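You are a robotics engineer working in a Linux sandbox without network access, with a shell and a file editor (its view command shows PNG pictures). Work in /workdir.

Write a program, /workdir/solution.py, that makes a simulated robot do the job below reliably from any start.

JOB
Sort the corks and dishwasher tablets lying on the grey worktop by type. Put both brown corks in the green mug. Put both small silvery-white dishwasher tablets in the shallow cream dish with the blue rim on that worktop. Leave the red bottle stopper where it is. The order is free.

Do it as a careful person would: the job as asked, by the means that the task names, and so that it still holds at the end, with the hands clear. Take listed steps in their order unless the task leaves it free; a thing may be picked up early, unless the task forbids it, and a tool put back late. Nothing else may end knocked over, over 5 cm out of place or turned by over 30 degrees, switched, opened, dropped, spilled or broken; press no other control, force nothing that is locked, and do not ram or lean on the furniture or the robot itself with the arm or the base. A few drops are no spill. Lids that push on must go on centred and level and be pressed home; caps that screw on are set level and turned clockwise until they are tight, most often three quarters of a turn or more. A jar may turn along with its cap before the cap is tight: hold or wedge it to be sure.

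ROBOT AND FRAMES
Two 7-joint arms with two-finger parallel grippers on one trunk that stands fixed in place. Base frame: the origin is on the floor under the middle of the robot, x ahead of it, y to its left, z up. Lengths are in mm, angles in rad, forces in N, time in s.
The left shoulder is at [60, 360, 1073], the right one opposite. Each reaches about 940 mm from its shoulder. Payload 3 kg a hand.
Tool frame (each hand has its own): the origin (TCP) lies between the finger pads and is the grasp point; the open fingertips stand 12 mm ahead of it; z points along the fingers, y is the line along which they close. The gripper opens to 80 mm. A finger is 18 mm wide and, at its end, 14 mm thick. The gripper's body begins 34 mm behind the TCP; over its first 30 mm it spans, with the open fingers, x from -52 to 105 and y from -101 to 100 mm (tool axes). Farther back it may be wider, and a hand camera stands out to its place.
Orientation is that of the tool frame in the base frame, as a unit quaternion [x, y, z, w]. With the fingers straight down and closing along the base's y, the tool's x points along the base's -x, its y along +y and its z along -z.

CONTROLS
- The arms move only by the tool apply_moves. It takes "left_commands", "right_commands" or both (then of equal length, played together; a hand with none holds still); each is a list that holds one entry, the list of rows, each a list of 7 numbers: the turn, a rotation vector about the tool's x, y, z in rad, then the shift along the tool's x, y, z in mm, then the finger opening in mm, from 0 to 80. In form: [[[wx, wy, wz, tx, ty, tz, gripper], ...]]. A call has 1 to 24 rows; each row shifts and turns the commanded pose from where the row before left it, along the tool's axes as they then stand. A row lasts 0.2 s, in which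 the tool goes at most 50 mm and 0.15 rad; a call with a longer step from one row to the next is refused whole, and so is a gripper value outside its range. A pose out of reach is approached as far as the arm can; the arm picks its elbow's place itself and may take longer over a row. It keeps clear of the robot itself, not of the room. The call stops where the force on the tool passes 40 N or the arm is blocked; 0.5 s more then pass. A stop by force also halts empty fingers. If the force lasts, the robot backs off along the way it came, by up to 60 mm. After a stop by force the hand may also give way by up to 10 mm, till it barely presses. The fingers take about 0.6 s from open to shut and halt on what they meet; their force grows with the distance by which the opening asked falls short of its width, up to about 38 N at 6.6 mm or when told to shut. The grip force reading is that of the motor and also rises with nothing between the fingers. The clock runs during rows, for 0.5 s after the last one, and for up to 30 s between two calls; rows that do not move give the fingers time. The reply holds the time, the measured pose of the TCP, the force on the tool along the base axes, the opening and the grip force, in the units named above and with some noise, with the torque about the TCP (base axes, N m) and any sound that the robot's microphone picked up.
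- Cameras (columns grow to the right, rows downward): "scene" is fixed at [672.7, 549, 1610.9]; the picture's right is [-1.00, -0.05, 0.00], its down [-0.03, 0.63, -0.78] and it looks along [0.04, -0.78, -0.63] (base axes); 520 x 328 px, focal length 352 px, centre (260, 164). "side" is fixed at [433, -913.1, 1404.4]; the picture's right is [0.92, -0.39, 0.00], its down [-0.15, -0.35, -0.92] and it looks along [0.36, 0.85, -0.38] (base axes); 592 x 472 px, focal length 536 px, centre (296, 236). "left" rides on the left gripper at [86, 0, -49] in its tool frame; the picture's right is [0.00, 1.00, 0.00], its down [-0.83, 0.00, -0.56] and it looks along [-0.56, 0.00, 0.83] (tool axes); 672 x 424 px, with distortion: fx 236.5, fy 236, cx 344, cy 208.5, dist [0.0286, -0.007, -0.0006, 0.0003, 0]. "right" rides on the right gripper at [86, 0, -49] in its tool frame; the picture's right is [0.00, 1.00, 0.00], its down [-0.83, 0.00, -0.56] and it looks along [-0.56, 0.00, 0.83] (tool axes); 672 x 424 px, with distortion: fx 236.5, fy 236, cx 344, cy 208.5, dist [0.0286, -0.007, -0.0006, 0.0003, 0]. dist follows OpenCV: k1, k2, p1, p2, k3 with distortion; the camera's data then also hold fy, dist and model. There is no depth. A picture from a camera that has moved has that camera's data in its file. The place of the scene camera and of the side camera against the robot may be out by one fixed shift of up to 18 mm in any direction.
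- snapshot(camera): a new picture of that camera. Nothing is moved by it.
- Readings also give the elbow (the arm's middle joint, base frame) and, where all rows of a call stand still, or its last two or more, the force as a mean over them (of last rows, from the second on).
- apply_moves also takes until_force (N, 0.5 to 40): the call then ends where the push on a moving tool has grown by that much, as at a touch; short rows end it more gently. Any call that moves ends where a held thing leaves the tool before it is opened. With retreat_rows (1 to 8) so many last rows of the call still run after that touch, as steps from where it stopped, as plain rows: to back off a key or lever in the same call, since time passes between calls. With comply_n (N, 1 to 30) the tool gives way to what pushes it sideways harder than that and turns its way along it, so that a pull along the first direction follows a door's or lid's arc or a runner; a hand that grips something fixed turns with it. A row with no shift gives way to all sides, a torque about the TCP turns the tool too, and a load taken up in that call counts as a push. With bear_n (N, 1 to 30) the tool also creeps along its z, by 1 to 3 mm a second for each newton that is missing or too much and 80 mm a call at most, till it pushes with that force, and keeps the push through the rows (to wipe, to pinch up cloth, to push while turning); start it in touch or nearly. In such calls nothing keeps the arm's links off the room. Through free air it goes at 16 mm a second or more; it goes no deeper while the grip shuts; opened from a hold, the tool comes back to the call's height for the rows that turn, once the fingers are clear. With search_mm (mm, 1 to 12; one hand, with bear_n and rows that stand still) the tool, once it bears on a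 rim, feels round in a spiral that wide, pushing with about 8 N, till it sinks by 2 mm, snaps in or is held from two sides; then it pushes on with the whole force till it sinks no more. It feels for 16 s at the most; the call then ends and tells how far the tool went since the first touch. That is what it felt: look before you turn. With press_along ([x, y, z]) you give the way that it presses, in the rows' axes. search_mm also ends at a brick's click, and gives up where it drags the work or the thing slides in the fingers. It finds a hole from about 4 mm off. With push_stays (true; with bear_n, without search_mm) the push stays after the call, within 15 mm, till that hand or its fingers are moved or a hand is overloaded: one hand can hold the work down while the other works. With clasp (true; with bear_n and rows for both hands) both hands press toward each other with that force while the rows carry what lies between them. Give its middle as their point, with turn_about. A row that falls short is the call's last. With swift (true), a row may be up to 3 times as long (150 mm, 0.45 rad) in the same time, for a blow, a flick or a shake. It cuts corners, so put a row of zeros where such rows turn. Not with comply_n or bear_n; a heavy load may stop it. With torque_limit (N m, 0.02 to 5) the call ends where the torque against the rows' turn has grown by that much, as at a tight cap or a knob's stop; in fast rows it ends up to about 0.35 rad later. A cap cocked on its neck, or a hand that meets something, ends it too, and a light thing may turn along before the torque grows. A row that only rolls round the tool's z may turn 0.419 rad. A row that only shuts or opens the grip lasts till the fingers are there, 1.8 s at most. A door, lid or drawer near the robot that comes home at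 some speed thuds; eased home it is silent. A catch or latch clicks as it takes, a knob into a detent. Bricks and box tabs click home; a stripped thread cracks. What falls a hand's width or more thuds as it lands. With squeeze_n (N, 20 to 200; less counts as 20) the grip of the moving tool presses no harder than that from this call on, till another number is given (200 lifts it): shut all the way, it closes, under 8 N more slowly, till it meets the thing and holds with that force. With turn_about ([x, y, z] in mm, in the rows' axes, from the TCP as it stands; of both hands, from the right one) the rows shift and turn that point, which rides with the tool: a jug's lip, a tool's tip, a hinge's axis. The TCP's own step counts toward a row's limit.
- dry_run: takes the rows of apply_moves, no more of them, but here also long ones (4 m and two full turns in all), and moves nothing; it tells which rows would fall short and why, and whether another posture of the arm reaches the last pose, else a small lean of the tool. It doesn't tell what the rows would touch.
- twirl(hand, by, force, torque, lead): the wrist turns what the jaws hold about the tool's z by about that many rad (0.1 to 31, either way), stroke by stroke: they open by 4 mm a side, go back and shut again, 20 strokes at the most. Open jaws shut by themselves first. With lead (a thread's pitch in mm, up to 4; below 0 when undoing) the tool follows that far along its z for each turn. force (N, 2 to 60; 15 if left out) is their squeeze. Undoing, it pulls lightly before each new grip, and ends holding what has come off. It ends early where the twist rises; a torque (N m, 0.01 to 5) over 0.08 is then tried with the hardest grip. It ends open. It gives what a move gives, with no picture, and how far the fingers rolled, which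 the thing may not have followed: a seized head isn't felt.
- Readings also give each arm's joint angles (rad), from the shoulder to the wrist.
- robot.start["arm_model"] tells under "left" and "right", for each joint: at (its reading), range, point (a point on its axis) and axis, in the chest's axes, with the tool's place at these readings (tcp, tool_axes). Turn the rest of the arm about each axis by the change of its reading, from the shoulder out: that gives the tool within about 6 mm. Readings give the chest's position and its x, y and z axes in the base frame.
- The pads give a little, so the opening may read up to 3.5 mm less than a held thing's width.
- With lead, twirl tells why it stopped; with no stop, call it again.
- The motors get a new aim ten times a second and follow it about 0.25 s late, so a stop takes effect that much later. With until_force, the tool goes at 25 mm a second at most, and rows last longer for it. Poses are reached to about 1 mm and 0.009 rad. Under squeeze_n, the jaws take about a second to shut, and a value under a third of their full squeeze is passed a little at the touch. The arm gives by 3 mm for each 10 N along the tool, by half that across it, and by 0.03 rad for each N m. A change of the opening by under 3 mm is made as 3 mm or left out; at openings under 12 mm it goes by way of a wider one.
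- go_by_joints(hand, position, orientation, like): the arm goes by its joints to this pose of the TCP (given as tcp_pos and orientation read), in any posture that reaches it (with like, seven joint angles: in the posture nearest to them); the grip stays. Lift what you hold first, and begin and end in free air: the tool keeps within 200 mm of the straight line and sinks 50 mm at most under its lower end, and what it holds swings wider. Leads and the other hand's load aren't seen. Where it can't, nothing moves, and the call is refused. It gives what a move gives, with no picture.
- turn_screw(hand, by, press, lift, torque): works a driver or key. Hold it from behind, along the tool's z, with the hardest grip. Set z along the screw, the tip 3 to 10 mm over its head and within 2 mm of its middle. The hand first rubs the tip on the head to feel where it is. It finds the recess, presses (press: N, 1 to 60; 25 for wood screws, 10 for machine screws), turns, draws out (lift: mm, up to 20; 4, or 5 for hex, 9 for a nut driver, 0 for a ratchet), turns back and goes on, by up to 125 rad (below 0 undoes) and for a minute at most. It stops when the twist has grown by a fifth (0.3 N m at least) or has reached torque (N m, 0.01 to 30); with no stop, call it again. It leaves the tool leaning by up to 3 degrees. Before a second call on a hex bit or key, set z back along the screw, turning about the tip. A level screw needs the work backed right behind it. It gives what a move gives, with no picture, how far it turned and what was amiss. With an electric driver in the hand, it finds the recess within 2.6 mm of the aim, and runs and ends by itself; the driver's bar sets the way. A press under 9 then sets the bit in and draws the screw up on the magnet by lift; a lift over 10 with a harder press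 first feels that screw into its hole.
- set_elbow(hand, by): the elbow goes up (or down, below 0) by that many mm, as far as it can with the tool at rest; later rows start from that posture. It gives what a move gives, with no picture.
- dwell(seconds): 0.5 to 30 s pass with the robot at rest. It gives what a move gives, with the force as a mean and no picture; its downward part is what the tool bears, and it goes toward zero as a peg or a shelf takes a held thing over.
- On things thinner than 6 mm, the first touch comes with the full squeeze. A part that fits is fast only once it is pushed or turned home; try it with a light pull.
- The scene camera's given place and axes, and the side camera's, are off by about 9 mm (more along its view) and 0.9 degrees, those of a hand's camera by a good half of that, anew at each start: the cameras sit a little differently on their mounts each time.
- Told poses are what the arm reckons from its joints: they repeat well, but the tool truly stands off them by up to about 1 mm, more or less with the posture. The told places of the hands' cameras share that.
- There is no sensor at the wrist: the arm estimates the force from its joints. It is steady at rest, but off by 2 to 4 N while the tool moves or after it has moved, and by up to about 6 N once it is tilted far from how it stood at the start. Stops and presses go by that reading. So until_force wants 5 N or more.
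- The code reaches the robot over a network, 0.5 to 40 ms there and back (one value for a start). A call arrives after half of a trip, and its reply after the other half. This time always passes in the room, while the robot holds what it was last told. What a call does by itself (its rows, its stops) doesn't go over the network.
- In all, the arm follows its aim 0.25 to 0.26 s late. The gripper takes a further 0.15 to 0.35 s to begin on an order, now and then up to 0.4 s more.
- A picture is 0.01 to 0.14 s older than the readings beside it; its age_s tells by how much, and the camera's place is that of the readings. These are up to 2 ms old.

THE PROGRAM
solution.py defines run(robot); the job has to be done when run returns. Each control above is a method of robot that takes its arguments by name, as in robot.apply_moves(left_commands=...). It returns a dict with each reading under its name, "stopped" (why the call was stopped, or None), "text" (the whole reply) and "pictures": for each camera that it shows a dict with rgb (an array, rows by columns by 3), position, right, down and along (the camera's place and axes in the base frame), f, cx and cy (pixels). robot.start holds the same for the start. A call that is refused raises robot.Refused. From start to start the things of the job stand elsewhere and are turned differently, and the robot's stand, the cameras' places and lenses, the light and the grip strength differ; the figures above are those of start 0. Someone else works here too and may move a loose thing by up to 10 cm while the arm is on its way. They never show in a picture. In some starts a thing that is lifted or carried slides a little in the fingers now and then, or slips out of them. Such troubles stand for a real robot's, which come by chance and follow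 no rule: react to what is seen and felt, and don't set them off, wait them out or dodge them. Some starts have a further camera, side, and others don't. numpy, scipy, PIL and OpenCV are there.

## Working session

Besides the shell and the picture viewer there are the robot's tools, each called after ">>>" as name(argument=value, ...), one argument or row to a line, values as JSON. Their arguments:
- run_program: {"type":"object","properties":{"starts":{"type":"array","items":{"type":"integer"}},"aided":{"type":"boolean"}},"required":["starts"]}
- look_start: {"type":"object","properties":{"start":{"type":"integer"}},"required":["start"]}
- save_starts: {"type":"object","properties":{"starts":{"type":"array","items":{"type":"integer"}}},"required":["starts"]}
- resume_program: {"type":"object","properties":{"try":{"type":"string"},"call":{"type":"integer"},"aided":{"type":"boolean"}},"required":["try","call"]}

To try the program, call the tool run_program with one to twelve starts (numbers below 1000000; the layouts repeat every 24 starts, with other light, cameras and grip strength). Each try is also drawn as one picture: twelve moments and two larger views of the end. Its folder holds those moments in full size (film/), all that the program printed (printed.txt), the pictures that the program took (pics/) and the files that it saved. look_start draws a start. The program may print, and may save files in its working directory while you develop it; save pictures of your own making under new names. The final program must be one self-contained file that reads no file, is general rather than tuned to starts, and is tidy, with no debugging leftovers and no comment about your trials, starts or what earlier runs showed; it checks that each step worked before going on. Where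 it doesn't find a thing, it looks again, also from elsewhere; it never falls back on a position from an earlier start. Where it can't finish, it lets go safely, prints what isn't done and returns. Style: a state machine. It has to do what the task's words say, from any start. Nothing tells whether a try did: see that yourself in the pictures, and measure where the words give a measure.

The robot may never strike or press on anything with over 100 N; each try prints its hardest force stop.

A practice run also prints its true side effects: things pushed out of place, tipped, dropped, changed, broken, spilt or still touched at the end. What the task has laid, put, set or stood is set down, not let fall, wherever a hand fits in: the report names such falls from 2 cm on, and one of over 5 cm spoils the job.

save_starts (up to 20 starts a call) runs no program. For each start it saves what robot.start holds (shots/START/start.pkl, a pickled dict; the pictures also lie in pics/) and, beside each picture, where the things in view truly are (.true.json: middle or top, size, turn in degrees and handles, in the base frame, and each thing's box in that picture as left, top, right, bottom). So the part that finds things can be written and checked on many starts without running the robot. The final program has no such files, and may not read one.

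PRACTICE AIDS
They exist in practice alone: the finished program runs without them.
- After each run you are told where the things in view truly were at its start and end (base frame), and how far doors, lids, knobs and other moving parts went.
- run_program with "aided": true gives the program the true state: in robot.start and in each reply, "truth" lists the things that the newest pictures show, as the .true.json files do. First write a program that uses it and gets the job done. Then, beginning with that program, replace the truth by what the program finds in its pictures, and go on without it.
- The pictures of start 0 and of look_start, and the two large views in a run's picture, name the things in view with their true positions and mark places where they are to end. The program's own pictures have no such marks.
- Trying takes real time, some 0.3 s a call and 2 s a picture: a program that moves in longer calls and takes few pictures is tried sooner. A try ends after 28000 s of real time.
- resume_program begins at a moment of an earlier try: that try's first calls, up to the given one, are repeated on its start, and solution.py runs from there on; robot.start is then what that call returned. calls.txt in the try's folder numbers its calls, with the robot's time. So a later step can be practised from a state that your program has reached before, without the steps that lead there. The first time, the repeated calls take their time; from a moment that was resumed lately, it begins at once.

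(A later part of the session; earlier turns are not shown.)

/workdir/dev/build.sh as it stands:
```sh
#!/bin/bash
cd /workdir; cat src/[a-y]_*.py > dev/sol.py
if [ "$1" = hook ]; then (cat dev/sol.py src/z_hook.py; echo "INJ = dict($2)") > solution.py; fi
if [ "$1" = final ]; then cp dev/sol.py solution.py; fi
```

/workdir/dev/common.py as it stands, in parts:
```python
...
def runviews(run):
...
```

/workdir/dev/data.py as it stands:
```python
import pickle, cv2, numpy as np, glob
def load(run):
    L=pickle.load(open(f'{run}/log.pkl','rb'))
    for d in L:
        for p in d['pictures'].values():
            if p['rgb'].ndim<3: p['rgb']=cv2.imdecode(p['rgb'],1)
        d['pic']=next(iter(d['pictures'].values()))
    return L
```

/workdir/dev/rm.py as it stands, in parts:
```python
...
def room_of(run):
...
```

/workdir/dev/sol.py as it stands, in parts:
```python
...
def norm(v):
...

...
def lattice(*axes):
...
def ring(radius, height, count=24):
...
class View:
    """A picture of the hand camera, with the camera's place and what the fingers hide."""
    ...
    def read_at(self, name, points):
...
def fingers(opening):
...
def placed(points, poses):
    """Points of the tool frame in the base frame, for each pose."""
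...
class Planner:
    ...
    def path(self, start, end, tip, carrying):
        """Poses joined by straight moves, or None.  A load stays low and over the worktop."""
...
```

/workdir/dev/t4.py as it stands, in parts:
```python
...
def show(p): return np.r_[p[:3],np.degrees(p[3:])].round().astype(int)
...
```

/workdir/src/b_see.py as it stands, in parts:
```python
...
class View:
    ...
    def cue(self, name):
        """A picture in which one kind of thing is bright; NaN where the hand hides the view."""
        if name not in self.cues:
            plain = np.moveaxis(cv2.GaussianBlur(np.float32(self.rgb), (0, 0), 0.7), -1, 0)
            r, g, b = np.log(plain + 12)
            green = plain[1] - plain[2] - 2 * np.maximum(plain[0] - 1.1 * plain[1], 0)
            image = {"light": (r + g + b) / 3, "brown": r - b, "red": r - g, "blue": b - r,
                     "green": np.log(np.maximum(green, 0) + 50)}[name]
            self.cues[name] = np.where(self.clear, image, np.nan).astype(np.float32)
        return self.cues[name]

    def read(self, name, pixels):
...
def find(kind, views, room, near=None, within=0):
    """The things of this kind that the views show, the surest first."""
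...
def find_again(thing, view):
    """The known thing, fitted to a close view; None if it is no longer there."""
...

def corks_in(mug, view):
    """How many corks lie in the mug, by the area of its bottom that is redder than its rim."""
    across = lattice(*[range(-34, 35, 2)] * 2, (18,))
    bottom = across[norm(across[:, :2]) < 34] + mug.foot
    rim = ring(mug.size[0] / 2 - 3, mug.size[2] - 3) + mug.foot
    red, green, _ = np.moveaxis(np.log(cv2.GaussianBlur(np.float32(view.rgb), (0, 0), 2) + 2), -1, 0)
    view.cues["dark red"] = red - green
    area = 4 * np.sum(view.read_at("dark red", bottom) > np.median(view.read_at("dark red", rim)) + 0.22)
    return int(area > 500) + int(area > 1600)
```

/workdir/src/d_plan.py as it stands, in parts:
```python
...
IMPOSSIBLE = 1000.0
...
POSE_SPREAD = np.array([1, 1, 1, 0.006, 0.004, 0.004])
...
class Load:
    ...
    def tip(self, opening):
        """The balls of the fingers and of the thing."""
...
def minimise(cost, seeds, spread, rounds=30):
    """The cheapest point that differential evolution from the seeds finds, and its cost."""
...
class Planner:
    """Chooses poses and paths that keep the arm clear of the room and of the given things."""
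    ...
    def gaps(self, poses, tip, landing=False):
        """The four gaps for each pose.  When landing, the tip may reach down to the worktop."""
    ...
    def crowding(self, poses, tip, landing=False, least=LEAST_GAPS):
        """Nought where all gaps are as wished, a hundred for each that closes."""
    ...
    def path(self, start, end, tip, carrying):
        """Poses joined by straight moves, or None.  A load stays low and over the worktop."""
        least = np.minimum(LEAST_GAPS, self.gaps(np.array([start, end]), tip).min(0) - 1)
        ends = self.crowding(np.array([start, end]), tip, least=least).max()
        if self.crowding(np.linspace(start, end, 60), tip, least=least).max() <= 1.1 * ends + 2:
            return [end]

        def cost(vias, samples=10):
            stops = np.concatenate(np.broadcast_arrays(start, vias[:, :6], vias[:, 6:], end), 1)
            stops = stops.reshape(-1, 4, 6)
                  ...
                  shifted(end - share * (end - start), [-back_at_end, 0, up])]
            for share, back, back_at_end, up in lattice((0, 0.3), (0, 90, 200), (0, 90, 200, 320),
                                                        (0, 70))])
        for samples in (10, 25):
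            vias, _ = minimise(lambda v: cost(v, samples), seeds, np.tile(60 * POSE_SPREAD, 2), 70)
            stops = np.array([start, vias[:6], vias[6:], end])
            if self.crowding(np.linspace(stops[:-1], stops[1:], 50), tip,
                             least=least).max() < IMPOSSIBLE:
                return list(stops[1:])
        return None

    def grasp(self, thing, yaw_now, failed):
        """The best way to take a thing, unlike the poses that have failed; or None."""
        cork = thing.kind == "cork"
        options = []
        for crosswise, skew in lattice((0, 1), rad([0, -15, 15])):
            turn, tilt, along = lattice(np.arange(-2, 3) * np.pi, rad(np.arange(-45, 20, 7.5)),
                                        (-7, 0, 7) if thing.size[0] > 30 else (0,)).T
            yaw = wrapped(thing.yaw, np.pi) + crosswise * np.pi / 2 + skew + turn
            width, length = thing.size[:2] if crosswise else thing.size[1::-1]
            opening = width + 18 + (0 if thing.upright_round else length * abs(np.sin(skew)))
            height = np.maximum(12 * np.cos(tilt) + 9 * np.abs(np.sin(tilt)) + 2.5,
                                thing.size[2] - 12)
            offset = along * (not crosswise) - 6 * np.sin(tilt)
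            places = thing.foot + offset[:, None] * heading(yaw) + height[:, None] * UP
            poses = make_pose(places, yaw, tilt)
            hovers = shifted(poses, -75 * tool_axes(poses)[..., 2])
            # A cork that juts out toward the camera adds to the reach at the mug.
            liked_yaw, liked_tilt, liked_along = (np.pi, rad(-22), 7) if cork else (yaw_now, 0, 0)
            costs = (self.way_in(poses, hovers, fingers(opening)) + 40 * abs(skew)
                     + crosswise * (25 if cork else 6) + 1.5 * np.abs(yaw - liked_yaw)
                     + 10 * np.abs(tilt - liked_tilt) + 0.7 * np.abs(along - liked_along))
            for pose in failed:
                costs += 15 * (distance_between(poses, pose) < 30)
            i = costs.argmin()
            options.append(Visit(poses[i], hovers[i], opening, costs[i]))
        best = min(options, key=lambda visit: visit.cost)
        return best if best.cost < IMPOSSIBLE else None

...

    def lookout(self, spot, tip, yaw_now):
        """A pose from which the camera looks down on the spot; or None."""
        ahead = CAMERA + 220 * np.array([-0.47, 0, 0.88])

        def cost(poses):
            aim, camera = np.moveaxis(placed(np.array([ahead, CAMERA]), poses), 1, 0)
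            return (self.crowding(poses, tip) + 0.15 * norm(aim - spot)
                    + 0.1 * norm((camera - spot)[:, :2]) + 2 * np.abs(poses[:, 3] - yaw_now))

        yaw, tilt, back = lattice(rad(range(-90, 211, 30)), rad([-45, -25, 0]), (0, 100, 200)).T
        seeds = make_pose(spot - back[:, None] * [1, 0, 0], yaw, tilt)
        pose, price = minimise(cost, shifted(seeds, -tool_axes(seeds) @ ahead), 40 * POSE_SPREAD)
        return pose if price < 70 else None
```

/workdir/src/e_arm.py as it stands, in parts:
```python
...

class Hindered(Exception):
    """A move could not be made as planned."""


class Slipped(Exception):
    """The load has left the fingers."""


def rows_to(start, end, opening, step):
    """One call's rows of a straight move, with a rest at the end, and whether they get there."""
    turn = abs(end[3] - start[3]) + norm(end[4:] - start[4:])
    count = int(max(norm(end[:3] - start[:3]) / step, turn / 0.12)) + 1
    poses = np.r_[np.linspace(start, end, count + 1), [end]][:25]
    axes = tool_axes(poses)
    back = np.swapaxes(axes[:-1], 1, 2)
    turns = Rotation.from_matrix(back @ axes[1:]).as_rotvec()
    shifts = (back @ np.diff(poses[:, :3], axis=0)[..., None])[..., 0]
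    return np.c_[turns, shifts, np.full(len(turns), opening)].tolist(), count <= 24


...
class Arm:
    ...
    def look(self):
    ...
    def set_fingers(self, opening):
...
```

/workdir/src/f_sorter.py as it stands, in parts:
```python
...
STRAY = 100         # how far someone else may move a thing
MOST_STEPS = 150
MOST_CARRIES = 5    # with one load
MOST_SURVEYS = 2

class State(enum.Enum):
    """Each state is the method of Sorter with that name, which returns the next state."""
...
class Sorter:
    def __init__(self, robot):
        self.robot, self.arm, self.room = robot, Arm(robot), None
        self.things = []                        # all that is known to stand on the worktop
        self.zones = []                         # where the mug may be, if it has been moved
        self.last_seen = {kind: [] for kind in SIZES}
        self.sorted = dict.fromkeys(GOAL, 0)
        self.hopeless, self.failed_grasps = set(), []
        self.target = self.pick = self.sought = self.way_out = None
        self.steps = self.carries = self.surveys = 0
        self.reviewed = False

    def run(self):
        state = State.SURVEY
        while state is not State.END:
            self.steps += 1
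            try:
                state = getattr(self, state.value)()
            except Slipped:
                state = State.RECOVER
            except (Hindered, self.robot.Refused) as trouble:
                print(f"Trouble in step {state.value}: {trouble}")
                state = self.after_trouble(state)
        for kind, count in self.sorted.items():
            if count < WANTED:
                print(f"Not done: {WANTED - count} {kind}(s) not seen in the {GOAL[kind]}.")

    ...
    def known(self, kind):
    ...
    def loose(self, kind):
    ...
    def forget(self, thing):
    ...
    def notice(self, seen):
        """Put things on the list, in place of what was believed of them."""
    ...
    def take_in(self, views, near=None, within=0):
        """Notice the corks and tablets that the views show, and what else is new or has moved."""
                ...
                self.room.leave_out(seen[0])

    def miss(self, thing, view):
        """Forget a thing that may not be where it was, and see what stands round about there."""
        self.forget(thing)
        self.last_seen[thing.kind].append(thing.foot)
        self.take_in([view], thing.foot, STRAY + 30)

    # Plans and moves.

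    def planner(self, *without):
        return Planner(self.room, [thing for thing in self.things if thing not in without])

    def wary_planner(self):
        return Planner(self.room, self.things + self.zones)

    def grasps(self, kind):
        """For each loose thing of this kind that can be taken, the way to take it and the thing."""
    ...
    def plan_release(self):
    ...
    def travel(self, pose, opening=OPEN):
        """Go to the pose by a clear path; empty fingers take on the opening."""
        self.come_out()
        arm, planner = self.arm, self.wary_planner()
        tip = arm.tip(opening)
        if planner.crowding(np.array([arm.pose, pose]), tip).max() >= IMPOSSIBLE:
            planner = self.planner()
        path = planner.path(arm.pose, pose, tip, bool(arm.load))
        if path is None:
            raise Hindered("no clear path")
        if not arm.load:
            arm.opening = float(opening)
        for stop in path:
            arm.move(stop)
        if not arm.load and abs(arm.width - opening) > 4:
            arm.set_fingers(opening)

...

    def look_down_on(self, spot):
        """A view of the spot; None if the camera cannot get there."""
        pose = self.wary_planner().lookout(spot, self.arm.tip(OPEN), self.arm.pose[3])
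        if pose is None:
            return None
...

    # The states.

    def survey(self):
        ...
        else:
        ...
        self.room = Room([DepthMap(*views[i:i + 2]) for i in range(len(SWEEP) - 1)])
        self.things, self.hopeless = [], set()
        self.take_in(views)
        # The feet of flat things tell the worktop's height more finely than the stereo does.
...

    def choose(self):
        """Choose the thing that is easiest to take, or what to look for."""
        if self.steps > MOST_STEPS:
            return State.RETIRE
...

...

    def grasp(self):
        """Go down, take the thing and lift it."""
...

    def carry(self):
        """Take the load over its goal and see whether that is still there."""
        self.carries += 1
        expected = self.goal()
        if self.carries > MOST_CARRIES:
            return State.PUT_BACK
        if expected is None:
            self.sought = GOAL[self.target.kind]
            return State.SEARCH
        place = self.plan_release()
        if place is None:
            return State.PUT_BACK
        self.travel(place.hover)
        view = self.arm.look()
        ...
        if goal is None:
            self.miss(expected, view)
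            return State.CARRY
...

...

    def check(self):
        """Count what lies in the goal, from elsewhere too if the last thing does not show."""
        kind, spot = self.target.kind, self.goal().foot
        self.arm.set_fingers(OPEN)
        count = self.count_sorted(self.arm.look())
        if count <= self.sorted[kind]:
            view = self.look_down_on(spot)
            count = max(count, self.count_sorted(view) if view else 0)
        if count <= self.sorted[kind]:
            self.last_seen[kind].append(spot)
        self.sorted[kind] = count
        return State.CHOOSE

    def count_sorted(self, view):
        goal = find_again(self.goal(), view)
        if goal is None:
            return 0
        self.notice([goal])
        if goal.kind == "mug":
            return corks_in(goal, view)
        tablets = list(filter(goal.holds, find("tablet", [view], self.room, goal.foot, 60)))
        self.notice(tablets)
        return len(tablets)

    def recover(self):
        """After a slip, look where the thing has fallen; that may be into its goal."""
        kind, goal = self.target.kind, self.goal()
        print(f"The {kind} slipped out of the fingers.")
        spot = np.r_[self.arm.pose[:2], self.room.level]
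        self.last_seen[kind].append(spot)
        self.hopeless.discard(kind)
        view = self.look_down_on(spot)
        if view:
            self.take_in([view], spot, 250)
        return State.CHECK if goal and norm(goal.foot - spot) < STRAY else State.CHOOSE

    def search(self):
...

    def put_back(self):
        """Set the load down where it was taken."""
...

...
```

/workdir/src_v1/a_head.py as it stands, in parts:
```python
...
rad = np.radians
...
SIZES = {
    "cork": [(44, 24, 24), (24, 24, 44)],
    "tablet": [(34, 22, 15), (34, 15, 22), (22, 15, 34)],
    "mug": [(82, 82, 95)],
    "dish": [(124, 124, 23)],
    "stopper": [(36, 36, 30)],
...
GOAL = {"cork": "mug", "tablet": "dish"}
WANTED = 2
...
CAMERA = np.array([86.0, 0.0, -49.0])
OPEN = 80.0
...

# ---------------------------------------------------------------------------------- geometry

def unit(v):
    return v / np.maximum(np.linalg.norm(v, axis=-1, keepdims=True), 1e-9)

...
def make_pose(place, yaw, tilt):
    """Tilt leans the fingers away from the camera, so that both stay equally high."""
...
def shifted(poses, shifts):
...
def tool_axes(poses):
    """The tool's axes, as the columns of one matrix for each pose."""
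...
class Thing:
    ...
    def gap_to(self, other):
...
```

View /workdir/out/m.png

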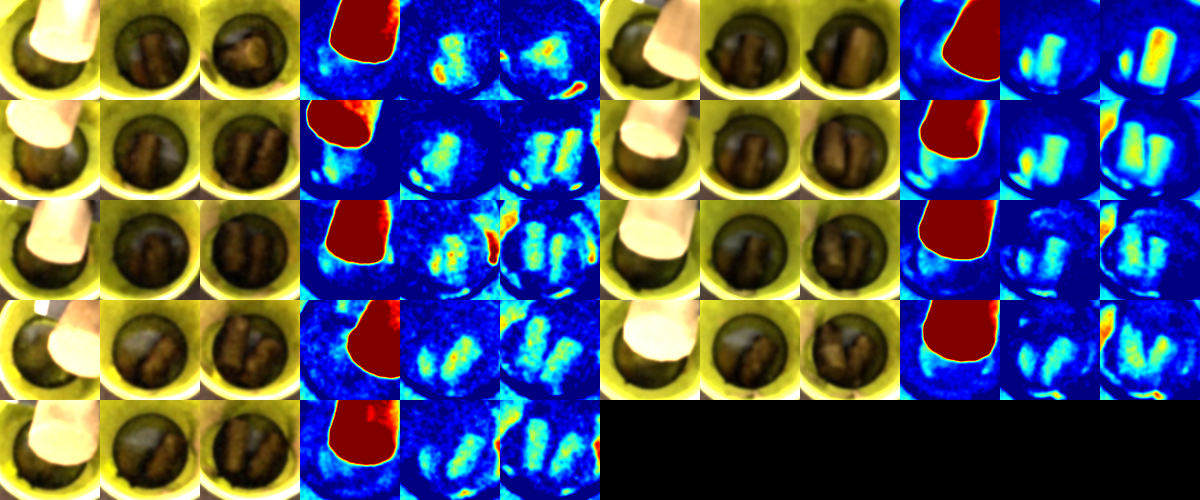

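```bash
cd /workdir && cat > dev/mugs3.py <<'E'
import sys; sys.path.insert(0,'dev')
from common import *
D=pickle.load(open('out/mugviews.pkl','rb')); R={}
for run,k,rgb,dd,foot in D:
    v=View.__new__(View); v.__dict__.update(dd); v.rgb=rgb; v.cues={}
    red, green, _ = np.moveaxis(cv2.GaussianBlur(np.float32(rgb), (0, 0), 1.5), -1, 0)
    cl=cv2.erode(v.clear,np.ones((15,15),np.uint8))
    v.cues['r']=np.where(cl,red,np.nan).astype('f4'); v.cues['g']=green; v.cues['r0']=red
    across = lattice(*[range(-40, 41, 2)] * 2, (18,)); rim = ring(38, 92) + foot
    r0,g0=np.median(v.read_at('r0',rim)),np.median(v.read_at('g',rim))
    for rad_ in (30,33):
        P=across[norm(across[:, :2]) < rad_] + foot
        r,g=v.read_at('r',P)/r0,v.read_at('g',P)/g0
        ok=np.isfinite(r); r,g=r[ok],g[ok]; sc=1/ok.mean() if k==0 else 1
        for a in (1,1.1,1.2):
          f=r-a*g
          for th in (.02,.03,.04): R.setdefault((rad_,a,th),[]).append((k,int(sc*4*np.sum(f>th)),run))
          for fr in (.4,.5): R.setdefault((rad_,a,'rel',fr),[]).append((k,int(sc*4*np.sum(f>max(.025,fr*np.percentile(f,92)))),run))
          R.setdefault((rad_,a,'sum'),[]).append((k,int(sc*80*np.sum(np.clip(f-.01,0,.1))),run))
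for key,v in R.items():
    s=[]
    for k in (0,1,2):
        a=np.sort([x[1] for x in v if x[0]==k]); s.append(f"{a[0]:4d} {a[len(a)//2]:4d} {a[-2]:4d} {a[-1]:4d}" if k<2 else f"{a[0]:4d} {a[1]:4d} {a[2]:4d} {a[len(a)//2]:4d}")
    g=sorted(round(b[1]/max(a[1],1),2) for a in v for b in v if a[2]==b[2] and a[0]==1 and b[0]==2)
    print(key,' | '.join(s),'ratio',g[:3])
E
python dev/mugs3.py
```

```text
(30, 1, 0.02)  108 1344 1823 1874 | 1148 1596 2336 2524 | 1672 1772 1840 2068 ratio [0.98, 0.99, 1.02]
(30, 1, 0.03)    0 1030 1516 1524 |  704 1300 1788 2092 | 1280 1476 1496 1828 ratio [0.94, 1.07, 1.11]
(30, 1, 0.04)    0  612 1255 1328 |  584 1080 1360 1672 | 1052 1220 1252 1548 ratio [0.92, 1.16, 1.24]
(30, 1, 'rel', 0.4)   67 1147 1548 1693 |  884 1252 1676 1884 | 1228 1304 1472 1768 ratio [0.97, 1.13, 1.14]
(30, 1, 'rel', 0.5)   67 1147 1424 1485 |  676 1072 1412 1520 | 1052 1128 1296 1520 ratio [0.97, 1.18, 1.2]
(30, 1, 'sum')   66  934 1440 1534 |  872 1576 2112 2257 | 1458 1521 1578 2020 ratio [0.9, 1.05, 1.12]
(30, 1.1, 0.02)    0  802 1367 1483 |  744 1288 1632 1940 | 1416 1568 1600 1872 ratio [1.09, 1.19, 1.21]
(30, 1.1, 0.03)    0  484  971 1043 |  580 1072 1328 1528 | 1116 1228 1288 1604 ratio [1.02, 1.22, 1.23]
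(30, 1.1, 0.04)    0  137  783  787 |  408  844 1088 1224 |  532  768  904 1216 ratio [0.82, 0.88, 1.18]
(30, 1.1, 'rel', 0.4)    0  687 1221 1304 |  632 1148 1460 1644 | 1256 1292 1384 1752 ratio [1.09, 1.21, 1.24]
(30, 1.1, 'rel', 0.5)    0  614 1146 1255 |  632 1036 1228 1428 | 1136 1152 1336 1568 ratio [1.12, 1.23, 1.26]
(30, 1.1, 'sum')    0  435  900  912 |  483 1015 1405 1502 |  921  954  966 1395 ratio [0.83, 1.12, 1.16]
(30, 1.2, 0.02)    0  381  877  918 |  572 1096 1320 1468 |  800 1144 1160 1676 ratio [0.91, 1.03, 1.27]
(30, 1.2, 0.03)    0  162  595  754 |  108  804 1084 1152 |  216  472  568 1068 ratio [0.52, 0.67, 0.9]
(30, 1.2, 0.04)    0   54  344  365 |    4  356  720  792 |   28   36   96  412 ratio [0.23, 0.26, 0.6]
(30, 1.2, 'rel', 0.4)    0  250  720  852 |  340  940 1204 1316 |  476  816  888 1416 ratio [0.69, 0.88, 1.17]
(30, 1.2, 'rel', 0.5)    0  250  720  852 |  340  932 1092 1288 |  476  816  888 1416 ratio [0.69, 0.94, 1.17]
(30, 1.2, 'sum')    0  166  497  507 |  253  625  925  955 |  351  490  531  864 ratio [0.67, 0.87, 1.07]
(33, 1, 0.02)   99 1381 1884 1956 | 1184 1748 2708 2968 | 1708 1912 2040 2248 ratio [0.91, 0.95, 1.04]
(33, 1, 0.03)    0 1028 1472 1502 |  728 1344 1980 2384 | 1280 1568 1624 1904 ratio [0.88, 1.06, 1.07]
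(33, 1, 0.04)    0  589 1246 1247 |  592 1084 1528 1840 | 1052 1252 1324 1572 ratio [0.88, 1.17, 1.19]
(33, 1, 'rel', 0.4)   62 1165 1559 1674 |  940 1324 1944 2156 | 1256 1412 1552 1856 ratio [0.9, 1.12, 1.13]
(33, 1, 'rel', 0.5)   62 1134 1460 1488 |  708 1132 1608 1724 | 1064 1208 1376 1592 ratio [0.91, 1.18, 1.18]
(33, 1, 'sum')   68  918 1385 1507 |  895 1655 2282 2528 | 1492 1619 1643 2113 ratio [0.86, 1.04, 1.1]
(33, 1.1, 0.02)    0  742 1353 1516 |  760 1344 1884 2184 | 1420 1628 1716 1968 ratio [1.01, 1.16, 1.19]
(33, 1.1, 0.03)    0  388  932 1048 |  580 1120 1396 1648 | 1116 1256 1300 1632 ratio [0.97, 1.24, 1.25]
(33, 1.1, 0.04)    0  160  639  741 |  408  876 1100 1276 |  532  768  908 1224 ratio [0.8, 0.84, 1.14]
(33, 1.1, 'rel', 0.4)    0  600 1219 1303 |  636 1240 1636 1812 | 1256 1372 1420 1808 ratio [1.01, 1.21, 1.24]
(33, 1.1, 'rel', 0.5)    0  600 1120 1303 |  636 1100 1396 1544 | 1172 1236 1408 1624 ratio [1.08, 1.21, 1.29]
(33, 1.1, 'sum')    0  390  879  900 |  491 1032 1476 1632 |  946  960 1003 1473 ratio [0.8, 1.11, 1.16]
(33, 1.2, 0.02)    0  378  910  956 |  572 1160 1384 1568 |  800 1144 1192 1724 ratio [0.87, 0.97, 1.28]
(33, 1.2, 0.03)    0  142  621  639 |  108  828 1104 1200 |  216  480  568 1100 ratio [0.49, 0.64, 0.85]
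(33, 1.2, 0.04)    0   47  308  334 |    4  408  744  796 |   28   36   96  412 ratio [0.22, 0.22, 0.55]
(33, 1.2, 'rel', 0.4)    0  211  741  811 |  340  996 1240 1384 |  476  836  888 1452 ratio [0.66, 0.84, 1.12]
(33, 1.2, 'rel', 0.5)    0  211  741  811 |  340  992 1184 1384 |  476  836  888 1452 ratio [0.66, 0.87, 1.12]
(33, 1.2, 'sum')    0  165  479  519 |  256  651  979  985 |  356  507  532  896 ratio [0.64, 0.84, 1.04]
```

```bash
cd /workdir && python - <<'E'
def sub(f, a, b):
    s=open(f).read(); assert s.count(a)==1, (f, a, s.count(a)); open(f,'w').write(s.replace(a,b))
def between(f, a, b, new):
    s=open(f).read(); i=s.index(a); j=s.index(b,i) if b else len(s); open(f,'w').write(s[:i]+new+s[j:])
F='src/f_sorter.py'
sub(F,'''MOST_STEPS = 150
MOST_CARRIES = 5    # with one load
''','''MOST_TRIES = 14     # to fetch things of one kind
MOST_CARRIES = 5    # with one load
''')
between(F,'        self.last_seen = {kind','    def run(self)','''        self.spots = {}                         # for each kind, where it is yet to be looked for
        self.sorted, self.tries = dict.fromkeys(GOAL, 0), dict.fromkeys(GOAL, 0)
        self.tried_grasps = []
        self.target = self.pick = self.sought = self.way_out = None
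        self.carries = self.surveys = 0
        self.reviewed = False

''')
sub(F,'''            self.steps += 1
''','')
between(F,'    def miss(self','    # Plans and moves.','''    def look_afresh(self, thing, view):
        """Forget a thing, and notice what the view shows as far round it as it may have strayed."""
        self.forget(thing)
        self.take_in([view], thing.foot, STRAY + 30)
        self.spots[thing.kind].sort(key=lambda spot: norm(spot - thing.foot))

    def spots_all_over(self):
        depths = self.room.edge + np.array([110, 300])
        return list(lattice(depths, (-350, -100, 120), (self.room.level,)))

''')
between(F,'    def look_down_on','    # The states.','''    def look_down_on(self, spot, plumb=False):
        arm = self.arm
        self.travel(self.wary_planner().lookout(spot, plumb, arm.tip(OPEN), arm.pose[3]))
        return arm.look()

''')
sub(F,'''        self.things, self.hopeless = [], set()
''','''        self.things, self.spots = [], {kind: self.spots_all_over() for kind in SIZES}
''')
between(F,'        if self.steps > MOST_STEPS','    def grasp(self)','''        kinds = [kind for kind in GOAL if self.tries[kind] < MOST_TRIES]
        options = [option for kind in kinds if self.known(GOAL[kind])
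                   for option in self.grasps(kind)]
        if options:
            self.pick, self.target = min(options, key=lambda option: option[0].cost)
            return State.APPROACH
        missing = [kind if self.known(GOAL[kind]) else GOAL[kind]
                   for kind in kinds if self.sorted[kind] < WANTED]
        self.sought = next((kind for kind in missing if self.spots[kind]), None)
        if self.sought:
            return State.SEARCH
        if missing and self.surveys < MOST_SURVEYS:
            return State.SURVEY
        return State.RETIRE if self.reviewed else State.REVIEW

    def approach(self):
        """Go over the thing and see whether it is still there."""
        expected = self.target
        self.tries[expected.kind] += 1
        self.tried_grasps.append(self.pick.pose)
        self.travel(self.pick.hover, self.pick.opening)
        self.tried_grasps.pop()
        self.look_afresh(expected, self.arm.look())
        self.target = next((thing for thing in self.loose(expected.kind)
                            if thing.gap_to(expected) < 10), None)
        return State.GRASP if self.target else State.CHOOSE

''')
between(F,'''        self.carries += 1''','''        self.travel(place.hover)''','''        expected = self.goal()
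        if expected is None:
            self.sought = GOAL[self.target.kind]
            return State.SEARCH if self.spots[self.sought] else State.PUT_BACK
        self.carries += 1
        place = self.plan_release()
        if place is None or self.carries > MOST_CARRIES:
            return State.PUT_BACK
''')
sub(F,'self.miss(expected, view)','self.look_afresh(expected, view)')
between(F,'    def check(self)','    def put_back','''    def check(self):
        """Count what lies in the goal, from elsewhere too if the last thing does not show."""
        kind = self.target.kind
        self.arm.set_fingers(OPEN)
        count = self.count_sorted(self.arm.look())
        if count <= self.sorted[kind]:
            count = max(count, self.count_sorted(self.look_down_on(self.goal().foot, plumb=True)))
        self.sorted[kind] = count
        return State.CHOOSE

    def count_sorted(self, view):
        goal = find_again(self.goal(), view)
        if goal is None:
            return 0
        if goal.kind == "mug":
            return corks_in(goal, view)
        tablets = list(filter(goal.holds, find("tablet", [view], self.room, goal.foot, 60)))
        self.notice(tablets)
        return len(tablets)

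    def recover(self):
        """After a slip, look where the thing has fallen; that may be into its goal."""
        kind, fell = self.target.kind, np.r_[self.arm.pose[:2], self.room.level]
        print(f"The {kind} slipped out of the fingers.")
        self.spots[kind] = sorted(self.spots_all_over(), key=lambda spot: norm(spot - fell))
        self.take_in([self.look_down_on(fell)], fell, 250)
        near_goal = self.goal() and norm(self.goal().foot - fell) < STRAY
        return State.CHECK if near_goal else State.CHOOSE

    def search(self):
        """Look at the next spot where the missing thing may be."""
        spot = self.spots[self.sought].pop(0)
        self.take_in([self.look_down_on(spot)], spot, 250)
        return State.CARRY if self.arm.load else State.CHOOSE

''')
s=open(F).read().replace('failed_grasps','tried_grasps'); open(F,'w').write(s)
sub('src/d_plan.py','def grasp(self, thing, yaw_now, failed):','def grasp(self, thing, yaw_now, tried):')
sub('src/d_plan.py','unlike the poses that have failed','unlike the poses that have been tried')
sub('src/d_plan.py','for pose in failed:','for pose in tried:')
between('src/d_plan.py','    def lookout',None,'''    def lookout(self, spot, plumb, tip, yaw_now):
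        """A clear pose from which the camera looks at the spot: from above, or plumb above."""
        ahead = CAMERA + 220 * np.array([-0.47, 0, 0.88])

        def cost(poses):
            aim, camera = np.moveaxis(placed(np.array([ahead, CAMERA]), poses), 1, 0)
            return (self.crowding(poses, tip) + 0.15 * norm(aim - spot)
                    + (1.0 if plumb else 0.1) * norm((camera - spot)[:, :2])
                    + 2 * np.abs(poses[:, 3] - yaw_now))

        yaw, tilt, back = lattice(rad(range(-90, 211, 30)), rad([-45, -25, 0]), (0, 100, 200)).T
        seeds = make_pose(spot - back[:, None] * [1, 0, 0], yaw, tilt)
        pose, price = minimise(cost, shifted(seeds, -tool_axes(seeds) @ ahead), 40 * POSE_SPREAD, 60)
        if price >= IMPOSSIBLE:
            raise Hindered("no clear place to look from")
        return pose
''')
between('src/b_see.py','def corks_in',None,'''def corks_in(mug, view):
    """How many corks lie in the mug, by the area of its bottom that is redder than its rim."""
    across = lattice(*[range(-30, 31, 2)] * 2, (18,))
    bottom = across[norm(across[:, :2]) < 30] + mug.foot
    rim = ring(mug.size[0] / 2 - 3, mug.size[2] - 3) + mug.foot
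    redder = view.read_at("dim red", bottom) - np.nanmedian(view.read_at("dim red", rim))
    area = 4 * np.sum(redder > max(0.6 * np.nanpercentile(redder, 92), 0.2))
    return int(area > 600) + int(area > 1470)
''')
between('src/b_see.py','            plain = np.moveaxis','            self.cues[name] =','''            blur, dark = (2.0, 2) if name == "dim red" else (0.7, 12)
            plain = np.moveaxis(cv2.GaussianBlur(np.float32(self.rgb), (0, 0), blur), -1, 0)
            r, g, b = np.log(plain + dark)
            green = plain[1] - plain[2] - 2 * np.maximum(plain[0] - 1.1 * plain[1], 0)
            image = {"light": (r + g + b) / 3, "brown": r - b, "red": r - g, "dim red": r - g,
                     "blue": b - r, "green": np.log(np.maximum(green, 0) + 50)}[name]
''')
# exceptions live at the top
between('src/e_arm.py','class Hindered','def rows_to','')
sub('src/a_head.py','''

# ---------------------------------------------------------------------------------- geometry
''','''

class Hindered(Exception):
    """A move could not be planned, or not be made as planned."""


class Slipped(Exception):
    """The load has left the fingers."""


# ---------------------------------------------------------------------------------- geometry
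''')
sub('src/d_plan.py','"""Poses joined by straight moves, or None.  A load stays low and over the worktop."""','"""Poses joined by straight moves.  A load stays low and over the worktop."""')
sub('src/d_plan.py','''                return list(stops[1:])
        return None
''','''                return list(stops[1:])
        raise Hindered("no clear path")
''')
sub(F,'''        if path is None:
            raise Hindered("no clear path")
''','')
E
bash dev/build.sh hook "hover=0.3, shift=0.4, goal=0.3, drop=0.02, most=3"; cat > dev/t10.py <<'E'
import sys; sys.path.insert(0,'dev')
from rm import *
for run in sys.argv[1:]:
    room,things=room_of(run); things=[t for t in things if t.kind not in GOAL]; mug=[t for t in things if t.kind=='mug'][0]; dish=[t for t in things if t.kind=='dish'][0]
    P=Planner(room,things+[Thing("zone", np.add(mug.size, [200,200,0]), mug.foot)]); print(run)
    for spot,pl in [(mug.foot,1),(mug.foot,1),(dish.foot,1)]+[(s,0) for s in lattice(room.edge+np.array([110,300]),(-350,-100,120),(room.level,))]:
        p=P.lookout(spot,pl,fingers(OPEN),2.5); cam=placed(CAMERA[None],p)[0]
        print('  ',spot.round(),'cam',(cam-spot).round(),np.degrees(p[3:]).round(),P.gaps(p[None],fingers(OPEN))[0].round())
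    L,V=runviews(run); print([corks_in(find_again(mug,v),v) for d,v in zip(L,V) if d['tag']=='check' and norm(v.pose[:2]-mug.foot[:2])<100])
E
python dev/t10.py runs/012_start105 runs/010_start240020
```

```text
runs/012_start105
   [ 996. -353.  893.] cam [ -1.  -0. 221.] [169.  31.  -5.] [14. 14. 94.  6.]
   [ 996. -353.  893.] cam [ -0.   2. 226.] [171.  30.  -5.] [ 14.  14. 100.   5.]
   [747.  80. 891.] cam [ -0.   0. 219.] [151.  25. -13.] [110.  14.  92.  24.]
   [ 713. -350.  890.] cam [  0.  -0. 220.] [142.  22. -17.] [117.  14.  92.  11.]
   [ 713. -100.  890.] cam [  1.  -0. 220.] [144.  22. -16.] [147.  14.  93.  18.]
   [713. 120. 890.] cam [ -0.   1. 219.] [144.  23. -17.] [148.  14.  91.  16.]
   [ 903. -350.  890.] cam [-22.  -0. 218.] [157.  32. -11.] [34. 14. 84.  7.]
   [ 903. -100.  890.] cam [-21.  38. 215.] [167.  33. -17.] [34. 14. 75. 18.]
   [903. 120. 890.] cam [-65.  11. 210.] [179.  46.  -4.] [35. 14. 68.  5.]
[1, 1]
runs/010_start240020
   [ 946. -355.  895.] cam [  1.  -8. 205.] [143.  14.  20.] [ 26.  14. 104.   8.]
   [ 946. -355.  895.] cam [  0.   0. 221.] [171.  26.  -2.] [17. 14. 99. 13.]
   [734.  85. 891.] cam [  0.   0. 218.] [179.  29.   0.] [76. 14. 90. 13.]
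   [ 666. -350.  890.] cam [ -1.  -0. 218.] [144.  23. -17.] [113.  14.  90.   9.]
   [ 666. -100.  890.] cam [  0.  -0. 220.] [141.  22. -18.] [136.  14.  93.  18.]
   [666. 120. 890.] cam [  1.   0. 219.] [144.  23. -16.] [146.  14.  92.  26.]
   [ 856. -350.  890.] cam [-23.  11. 217.] [162.  33. -11.] [33. 14. 84.  5.]
   [ 856. -100.  890.] cam [-28.  32. 215.] [170.  35. -14.] [34. 14. 75. 13.]
   [856. 120. 890.] cam [-66.  16. 208.] [161.  44. -14.] [34. 14. 68.  7.]
[1, 2]
```

```bash
cd /workdir && python - <<'E'
def sub(f, a, b):
    s=open(f).read(); assert s.count(a)==1, (f, a, s.count(a)); open(f,'w').write(s.replace(a,b))
sub('src/d_plan.py','''            return (self.crowding(poses, tip) + 0.15 * norm(aim - spot)
                    + (1.0 if plumb else 0.1) * norm((camera - spot)[:, :2])
                    + 2 * np.abs(poses[:, 3] - yaw_now))
''','''            askance = np.maximum(norm((camera - spot)[:, :2]) - 12, 0)
            return (self.crowding(poses, tip) + 0.15 * norm(aim - spot)
                    + (1.0 if plumb else 0.1) * askance + 2 * np.abs(poses[:, 3] - yaw_now))
''')
sub('src/d_plan.py','''        pose, price = minimise(cost, shifted(seeds, -tool_axes(seeds) @ ahead), 40 * POSE_SPREAD, 60)
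''','''        seeds = shifted(seeds, -tool_axes(seeds) @ ahead)
        pose, price = minimise(cost, seeds, 40 * POSE_SPREAD, 60)
''')
E
bash dev/build.sh hook "hover=0.3, shift=0.4, goal=0.3, drop=0.02, most=3"; python -c "import solution"
```

```text
(no output)
```

>>> run_program(
  starts=[109,110,111,112,113,114],
  aided=true,
)

```text
start 109: the program ran to its end; ended at 333 s after 176 calls; force stops 0; side effects: none; picture: runs/013_start109/film.png
truly, at the start (base frame, mm): cork middle [638.0, -150.0, 902.0], turned -90.0 degrees; mug middle [956.0, -373.0, 942.0], turned -70.0 degrees; cork middle [728.0, -330.0, 902.0], turned -90.0 degrees; dishwasher detergent tablet middle [761.0, -99.0, 897.0], turned 141.0 degrees; dishwasher tablet dish middle [713.0, 93.0, 902.0], turned 19.0 degrees; dishwasher detergent tablet middle [764.0, -211.0, 897.0], turned -75.0 degrees; bottle stopper middle [920.0, -264.0, 909.0], turned 87.0 degrees; tea towel middle [796.0, -507.0, 1126.0], its own corners [[759.0, -553.0, 891.0], [701.0, -553.0, 951.0], [793.0, -503.0, 1495.0], [761.0, -441.0, 1111.0]], 8% lying open; battery table lamp middle [909.0, 75.0, 1036.0], turned -90.0 degrees; kitchen roll middle [850.0, -165.0, 1002.0], turned -90.0 degrees; lamp button middle [865.0, 75.0, 908.0], slid to -0.0 (shut 0.0, open 4.0)
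truly, at the end (base frame, mm): cork middle [961.0, -353.0, 912.0], turned -111.0 degrees; mug middle [956.0, -373.0, 942.0], turned -70.0 degrees; cork middle [1003.0, -404.0, 916.0], turned -152.0 degrees; dishwasher detergent tablet middle [732.0, 85.0, 901.0], turned 154.0 degrees; dishwasher tablet dish middle [713.0, 93.0, 902.0], turned 19.0 degrees; dishwasher detergent tablet middle [702.0, 96.0, 901.0], turned -99.0 degrees; bottle stopper middle [920.0, -264.0, 909.0], turned 87.0 degrees; tea towel middle [796.0, -507.0, 1126.0], its own corners [[759.0, -553.0, 891.0], [702.0, -555.0, 951.0], [793.0, -503.0, 1495.0], [758.0, -443.0, 1111.0]], 8% lying open; kitchen roll middle [850.0, -165.0, 1002.0], turned -90.0 degrees
truly, parts that move: lamp button slides from 0 (shut) to 4 (open) mm: -0 at the start, -0 to -0 on the way, -0 at the end; cutlery drawer slides from 0 (shut) to 359 (open) mm: 0 at the start, 0 to 0 on the way, 0 at the end; utensil drawer slides from 0 (shut) to 359 (open) mm: 0 at the start, 0 to 0 on the way, 0 at the end
The cork slipped out of the fingers.
Not done: 1 cork(s) not seen in the mug.
SUR ch ap gr ca re ch ch ap gr !mug[ 52 -50] ca !drop[ 990 -396 1027] REC ch ch !tablet[56 59] ap ch ap gr ca re !drop[724  88 919] ch ch ap gr ca re ch ch SEA ch SEA ch SEA ch SEA ch SEA ch SEA ch SUR ch SEA ch SEA ch SEA ch SEA ch SEA ch SEA ch re ch re

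start 110: the program ran to its end; ended at 360 s after 190 calls; force stops 0; side effects: none; picture: runs/013_start110/film.png
truly, at the start (base frame, mm): cork middle [638.0, -150.0, 902.0], turned -90.0 degrees; mug middle [956.0, -373.0, 942.0], turned -70.0 degrees; cork middle [728.0, -330.0, 902.0], turned -90.0 degrees; dishwasher detergent tablet middle [688.0, -93.0, 897.0], turned -123.0 degrees; dishwasher tablet dish middle [692.0, 78.0, 902.0], turned -133.0 degrees; dishwasher detergent tablet middle [794.0, -261.0, 897.0], turned -76.0 degrees; bottle stopper middle [925.0, -250.0, 909.0], turned -90.0 degrees; tea towel middle [796.0, -507.0, 1126.0], its own corners [[759.0, -553.0, 891.0], [701.0, -553.0, 951.0], [793.0, -503.0, 1495.0], [761.0, -441.0, 1111.0]], 8% lying open; kitchen roll middle [850.0, -165.0, 1002.0], turned -90.0 degrees
truly, at the end (base frame, mm): cork middle [956.0, -359.0, 912.0], turned 63.0 degrees; mug middle [956.0, -373.0, 942.0], turned -70.0 degrees; cork middle [956.0, -439.0, 906.0], turned 169.0 degrees; dishwasher detergent tablet middle [703.0, 94.0, 901.0], turned -123.0 degrees; dishwasher tablet dish middle [692.0, 78.0, 902.0], turned -133.0 degrees; dishwasher detergent tablet middle [678.0, 70.0, 901.0], turned -57.0 degrees; bottle stopper middle [925.0, -250.0, 909.0], turned -90.0 degrees; tea towel middle [796.0, -507.0, 1126.0], its own corners [[759.0, -553.0, 891.0], [701.0, -553.0, 951.0], [793.0, -503.0, 1495.0], [761.0, -441.0, 1111.0]], 8% lying open; kitchen roll middle [850.0, -165.0, 1002.0], turned -90.0 degrees
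truly, parts that move: lamp button slides from 0 (shut) to 4 (open) mm: -0 at the start, -0 to -0 on the way, -0 at the end; cutlery drawer slides from 0 (shut) to 359 (open) mm: 0 at the start, 0 to 0 on the way, 0 at the end; utensil drawer slides from 0 (shut) to 359 (open) mm: 0 at the start, 0 to 0 on the way, 0 at the end; oven temperature dial turns from 0 (shut) to 260 (open) degrees: 0 at the start, 0 to 0 on the way, 0 at the end
The cork slipped out of the fingers.
The cork slipped out of the fingers.
The cork slipped out of the fingers.
Not done: 1 cork(s) not seen in the mug.
SUR ch ap gr ca !drop[ 678 -247  974] REC ch ap gr !drop[ 653 -231  951] REC ch ap gr ca re ch ch ap gr ca re ch ch !tablet[ 60 -56] ap ch ap gr !mug[ 18 -36] ca !drop[ 937 -386 1036] REC ch ch ap gr !dish[23 53] ca ca re ch ch SEA ch SEA ch SEA ch SEA ch SEA ch SEA ch SUR ch SEA ch SEA ch SEA ch SEA ch SEA ch SEA ch re ch re

start 111: the program ran to its end; ended at 283 s after 140 calls; force stops 0; side effects: dishwasher tablet dish was pushed out of place; dishwasher detergent tablet was let fall 4 cm into its place; picture: runs/013_start111/film.png
truly, at the start (base frame, mm): cork middle [638.0, -150.0, 902.0], turned -90.0 degrees; mug middle [956.0, -373.0, 942.0], turned -70.0 degrees; cork middle [728.0, -330.0, 902.0], turned -90.0 degrees; dishwasher detergent tablet middle [680.0, -57.0, 897.0], turned 18.0 degrees; dishwasher tablet dish middle [739.0, 77.0, 902.0], turned -5.0 degrees; dishwasher detergent tablet middle [665.0, -244.0, 897.0], turned -139.0 degrees; bottle stopper middle [925.0, -250.0, 909.0], turned -90.0 degrees; tea towel middle [796.0, -507.0, 1126.0], its own corners [[759.0, -553.0, 891.0], [701.0, -553.0, 951.0], [793.0, -503.0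, 1495.0], [761.0, -441.0, 1111.0]], 8% lying open; battery table lamp middle [909.0, 75.0, 1036.0], turned -90.0 degrees; kitchen roll middle [850.0, -165.0, 1002.0], turned -90.0 degrees; lamp button middle [865.0, 75.0, 908.0], slid to -0.0 (shut 0.0, open 4.0)
truly, at the end (base frame, mm): cork middle [957.0, -344.0, 912.0], turned -98.0 degrees; mug middle [956.0, -373.0, 942.0], turned -70.0 degrees; cork middle [944.0, -368.0, 912.0], turned 79.0 degrees; dishwasher detergent tablet middle [685.0, 33.0, 901.0], turned -42.0 degrees; dishwasher tablet dish middle [702.0, 32.0, 902.0], turned -3.0 degrees; dishwasher detergent tablet middle [718.0, 41.0, 909.0], turned -153.0 degrees; bottle stopper middle [925.0, -250.0, 909.0], turned -90.0 degrees; tea towel middle [796.0, -507.0, 1126.0], its own corners [[759.0, -553.0, 891.0], [701.0, -553.0, 951.0], [793.0, -503.0, 1495.0], [761.0, -441.0, 1111.0]], 8% lying open; kitchen roll middle [850.0, -165.0, 1002.0], turned -90.0 degrees
truly, parts that move: lamp button slides from 0 (shut) to 4 (open) mm: -0 at the start, -0 to -0 on the way, -0 at the end; cutlery drawer slides from 0 (shut) to 359 (open) mm: 0 at the start, 0 to 0 on the way, 0 at the end; utensil drawer slides from 0 (shut) to 359 (open) mm: 0 at the start, 0 to 0 on the way, 0 at the end; oven temperature dial turns from 0 (shut) to 260 (open) degrees: 0 at the start, 0 to 0 on the way, 0 at the end
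The tablet slipped out of the fingers.
The cork slipped out of the fingers.
The cork slipped out of the fingers.
The cork slipped out of the fingers.
SUR ch ap gr !dish[51 11] ca !drop[754  66 951] REC ch ch !cork[-55  21] ap ch ap gr !mug[ 24 -44] ca !drop[ 882 -360 1059] REC ch ch ap gr ca re ch ch !cork[-27 -23] ap ch ap gr ca !drop[ 877 -329 1035] REC ch ch ap gr ca re ch ch ap gr ca re !drop[ 935 -352 1037] REC ch ch re ch re

start 112: the program ran to its end; ended at 444 s after 223 calls; force stops 0; side effects: none; picture: runs/013_start112/film.png
truly, at the start (base frame, mm): cork middle [638.0, -200.0, 902.0], turned -90.0 degrees; mug middle [956.0, -423.0, 942.0], turned -70.0 degrees; cork middle [728.0, -380.0, 902.0], turned -90.0 degrees; dishwasher detergent tablet middle [693.0, -93.0, 897.0], turned -10.0 degrees; dishwasher tablet dish middle [730.0, 20.0, 902.0], turned -90.0 degrees; dishwasher detergent tablet middle [721.0, -311.0, 897.0], turned -102.0 degrees; bottle stopper middle [912.0, -307.0, 909.0], turned 147.0 degrees
truly, at the end (base frame, mm): cork middle [941.0, -415.0, 912.0], turned -121.0 degrees; mug middle [956.0, -423.0, 942.0], turned -70.0 degrees; cork middle [961.0, -400.0, 912.0], turned -120.0 degrees; dishwasher detergent tablet middle [710.0, 26.0, 901.0], turned -20.0 degrees; dishwasher tablet dish middle [730.0, 20.0, 902.0], turned -90.0 degrees; dishwasher detergent tablet middle [745.0, 14.0, 901.0], turned 160.0 degrees; bottle stopper middle [912.0, -307.0, 909.0], turned 147.0 degrees; kitchen roll middle [850.0, -215.0, 1002.0], turned -90.0 degrees; tea towel middle [796.0, -557.0, 1126.0], its own corners [[759.0, -603.0, 891.0], [701.0, -603.0, 951.0], [793.0, -553.0, 1495.0],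 [761.0, -491.0, 1111.0]], 8% lying open
truly, parts that move: lamp button slides from 0 (shut) to 4 (open) mm: -0 at the start, -0 to -0 on the way, -0 at the end; cutlery drawer slides from 0 (shut) to 359 (open) mm: 0 at the start, 0 to 0 on the way, 0 at the end; utensil drawer slides from 0 (shut) to 359 (open) mm: 0 at the start, 0 to 0 on the way, 0 at the end; oven temperature dial turns from 0 (shut) to 260 (open) degrees: 0 at the start, 0 to 0 on the way, 0 at the end
The cork slipped out of the fingers.
The cork slipped out of the fingers.
The cork slipped out of the fingers.
solution.py:443: RuntimeWarning: All-NaN slice encountered
  red, brown = (np.nanmedian([view.read_at(cue, core) for view in views])
Not done: 1 cork(s) not seen in the mug.
SUR ch ap gr ca re ch ch ap gr ca re ch ch !cork[14 41] ap ch ap gr ca !drop[ 858 -375 1036] REC ch ch ap gr ca re ch ch !cork[-59 -10] ap ch ap gr ch ap gr ch ap gr ch ap gr ch ap gr ch ap gr ca !drop[ 856 -368  976] REC ch ap gr !mug[-82  43] ca ca !drop[ 941 -403 1038] REC ch ch SEA ch SEA ch SEA ch SEA ch SEA ch SEA ch SUR ch SEA ch SEA ch SEA ch SEA ch SEA ch SEA ch re ch re

start 113: the program ran to its end; ended at 256 s after 125 calls; force stops 0; side effects: none; picture: runs/013_start113/film.png
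truly, at the start (base frame, mm): cork middle [638.0, -150.0, 902.0], turned -90.0 degrees; mug middle [956.0, -373.0, 942.0], turned -70.0 degrees; cork middle [728.0, -330.0, 902.0], turned -90.0 degrees; dishwasher detergent tablet middle [793.0, -91.0, 897.0], turned -34.0 degrees; dishwasher tablet dish middle [683.0, 71.0, 902.0], turned 86.0 degrees; dishwasher detergent tablet middle [714.0, -276.0, 897.0], turned 172.0 degrees; bottle stopper middle [925.0, -250.0, 909.0], turned -90.0 degrees; tea towel middle [796.0, -507.0, 1126.0], its own corners [[759.0, -553.0, 891.0], [701.0, -553.0, 951.0], [793.0, -503.0, 1495.0], [761.0, -441.0, 1111.0]], 8% lying open; battery table lamp middle [909.0, 75.0, 1036.0], turned -90.0 degrees; lamp button middle [865.0, 75.0, 908.0], slid to -0.0 (shut 0.0, open 4.0)
truly, at the end (base frame, mm): cork middle [960.0, -351.0, 912.0], turned -116.0 degrees; mug middle [956.0, -373.0, 942.0], turned -70.0 degrees; cork middle [951.0, -373.0, 921.0], turned -45.0 degrees; dishwasher detergent tablet middle [676.0, 90.0, 901.0], turned -178.0 degrees; dishwasher tablet dish middle [682.0, 72.0, 902.0], turned 86.0 degrees; dishwasher detergent tablet middle [678.0, 52.0, 901.0], turned 167.0 degrees; bottle stopper middle [925.0, -250.0, 909.0], turned -90.0 degrees; tea towel middle [796.0, -507.0, 1126.0], its own corners [[759.0, -553.0, 891.0], [701.0, -553.0, 951.0], [793.0, -503.0, 1495.0], [761.0, -441.0, 1111.0]], 8% lying open; kitchen roll middle [850.0, -165.0, 1002.0], turned -90.0 degrees
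truly, parts that move: lamp button slides from 0 (shut) to 4 (open) mm: -0 at the start, -0 to -0 on the way, -0 at the end; cutlery drawer slides from 0 (shut) to 359 (open) mm: 0 at the start, 0 to 0 on the way, 0 at the end; utensil drawer slides from 0 (shut) to 359 (open) mm: 0 at the start, 0 to 0 on the way, 0 at the end
The tablet slipped out of the fingers.
SUR ch !cork[-47 -19] ap ch ap gr ca re ch ch !tablet[27 20] ap ch ap gr !dish[-15 -26] ca ca re ch ch !cork[27  6] ap ch ap gr ca re ch ch ap gr ca !drop[728   2 950] REC ch ch ap gr ca re ch ch re ch re

start 114: the program ran to its end; ended at 234 s after 124 calls; force stops 0; side effects: dishwasher detergent tablet was let fall 4 cm into its place; picture: runs/013_start114/film.png
truly, at the start (base frame, mm): cork middle [638.0, -200.0, 902.0], turned -90.0 degrees; mug middle [956.0, -423.0, 942.0], turned -70.0 degrees; cork middle [728.0, -380.0, 902.0], turned -90.0 degrees; dishwasher detergent tablet middle [660.0, -103.0, 897.0], turned 71.0 degrees; dishwasher tablet dish middle [693.0, 15.0, 902.0], turned -123.0 degrees; dishwasher detergent tablet middle [741.0, -260.0, 897.0], turned -57.0 degrees; bottle stopper middle [930.0, -319.0, 909.0], turned 90.0 degrees; tea towel middle [796.0, -557.0, 1126.0], its own corners [[759.0, -603.0, 891.0], [701.0, -603.0, 951.0], [793.0, -553.0, 1495.0], [761.0, -491.0, 1111.0]], 8% lying open
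truly, at the end (base frame, mm): cork middle [952.0, -414.0, 912.0], turned -89.0 degrees; mug middle [956.0, -423.0, 942.0], turned -70.0 degrees; cork middle [959.0, -390.0, 921.0], turned -139.0 degrees; dishwasher detergent tablet middle [692.0, 2.0, 901.0], turned 70.0 degrees; dishwasher tablet dish middle [693.0, 15.0, 902.0], turned -123.0 degrees; dishwasher detergent tablet middle [686.0, 37.0, 901.0], turned 14.0 degrees; bottle stopper middle [930.0, -319.0, 909.0], turned 90.0 degrees; kitchen roll middle [850.0, -215.0, 1002.0], turned -90.0 degrees; tea towel middle [796.0, -557.0, 1126.0], its own corners [[759.0, -603.0, 891.0], [701.0, -603.0, 951.0], [793.0, -553.0, 1495.0], [761.0, -491.0, 1111.0]], 8% lying open
truly, parts that move: lamp button slides from 0 (shut) to 4 (open) mm: -0 at the start, -0 to -0 on the way, -0 at the end; cutlery drawer slides from 0 (shut) to 359 (open) mm: 0 at the start, 0 to 0 on the way, 0 at the end; utensil drawer slides from 0 (shut) to 359 (open) mm: 0 at the start, 0 to 0 on the way, 0 at the end; oven temperature dial turns from 0 (shut) to 260 (open) degrees: 0 at the start, 0 to 0 on the way, 0 at the end
The cork slipped out of the fingers.
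The tablet slipped out of the fingers.
The cork slipped out of the fingers.
SUR ch !cork[56 -1] ap ch ap gr !drop[ 619 -200  951] REC ch ap gr ca re !drop[684  -7 949] REC ch ch ap gr !mug[21 59] ca ca !drop[ 942 -404 1027] REC ch ch ap gr ca re ca re ch ch !cork[40 35] ap ch ap gr ca re ch ch re ch re
```

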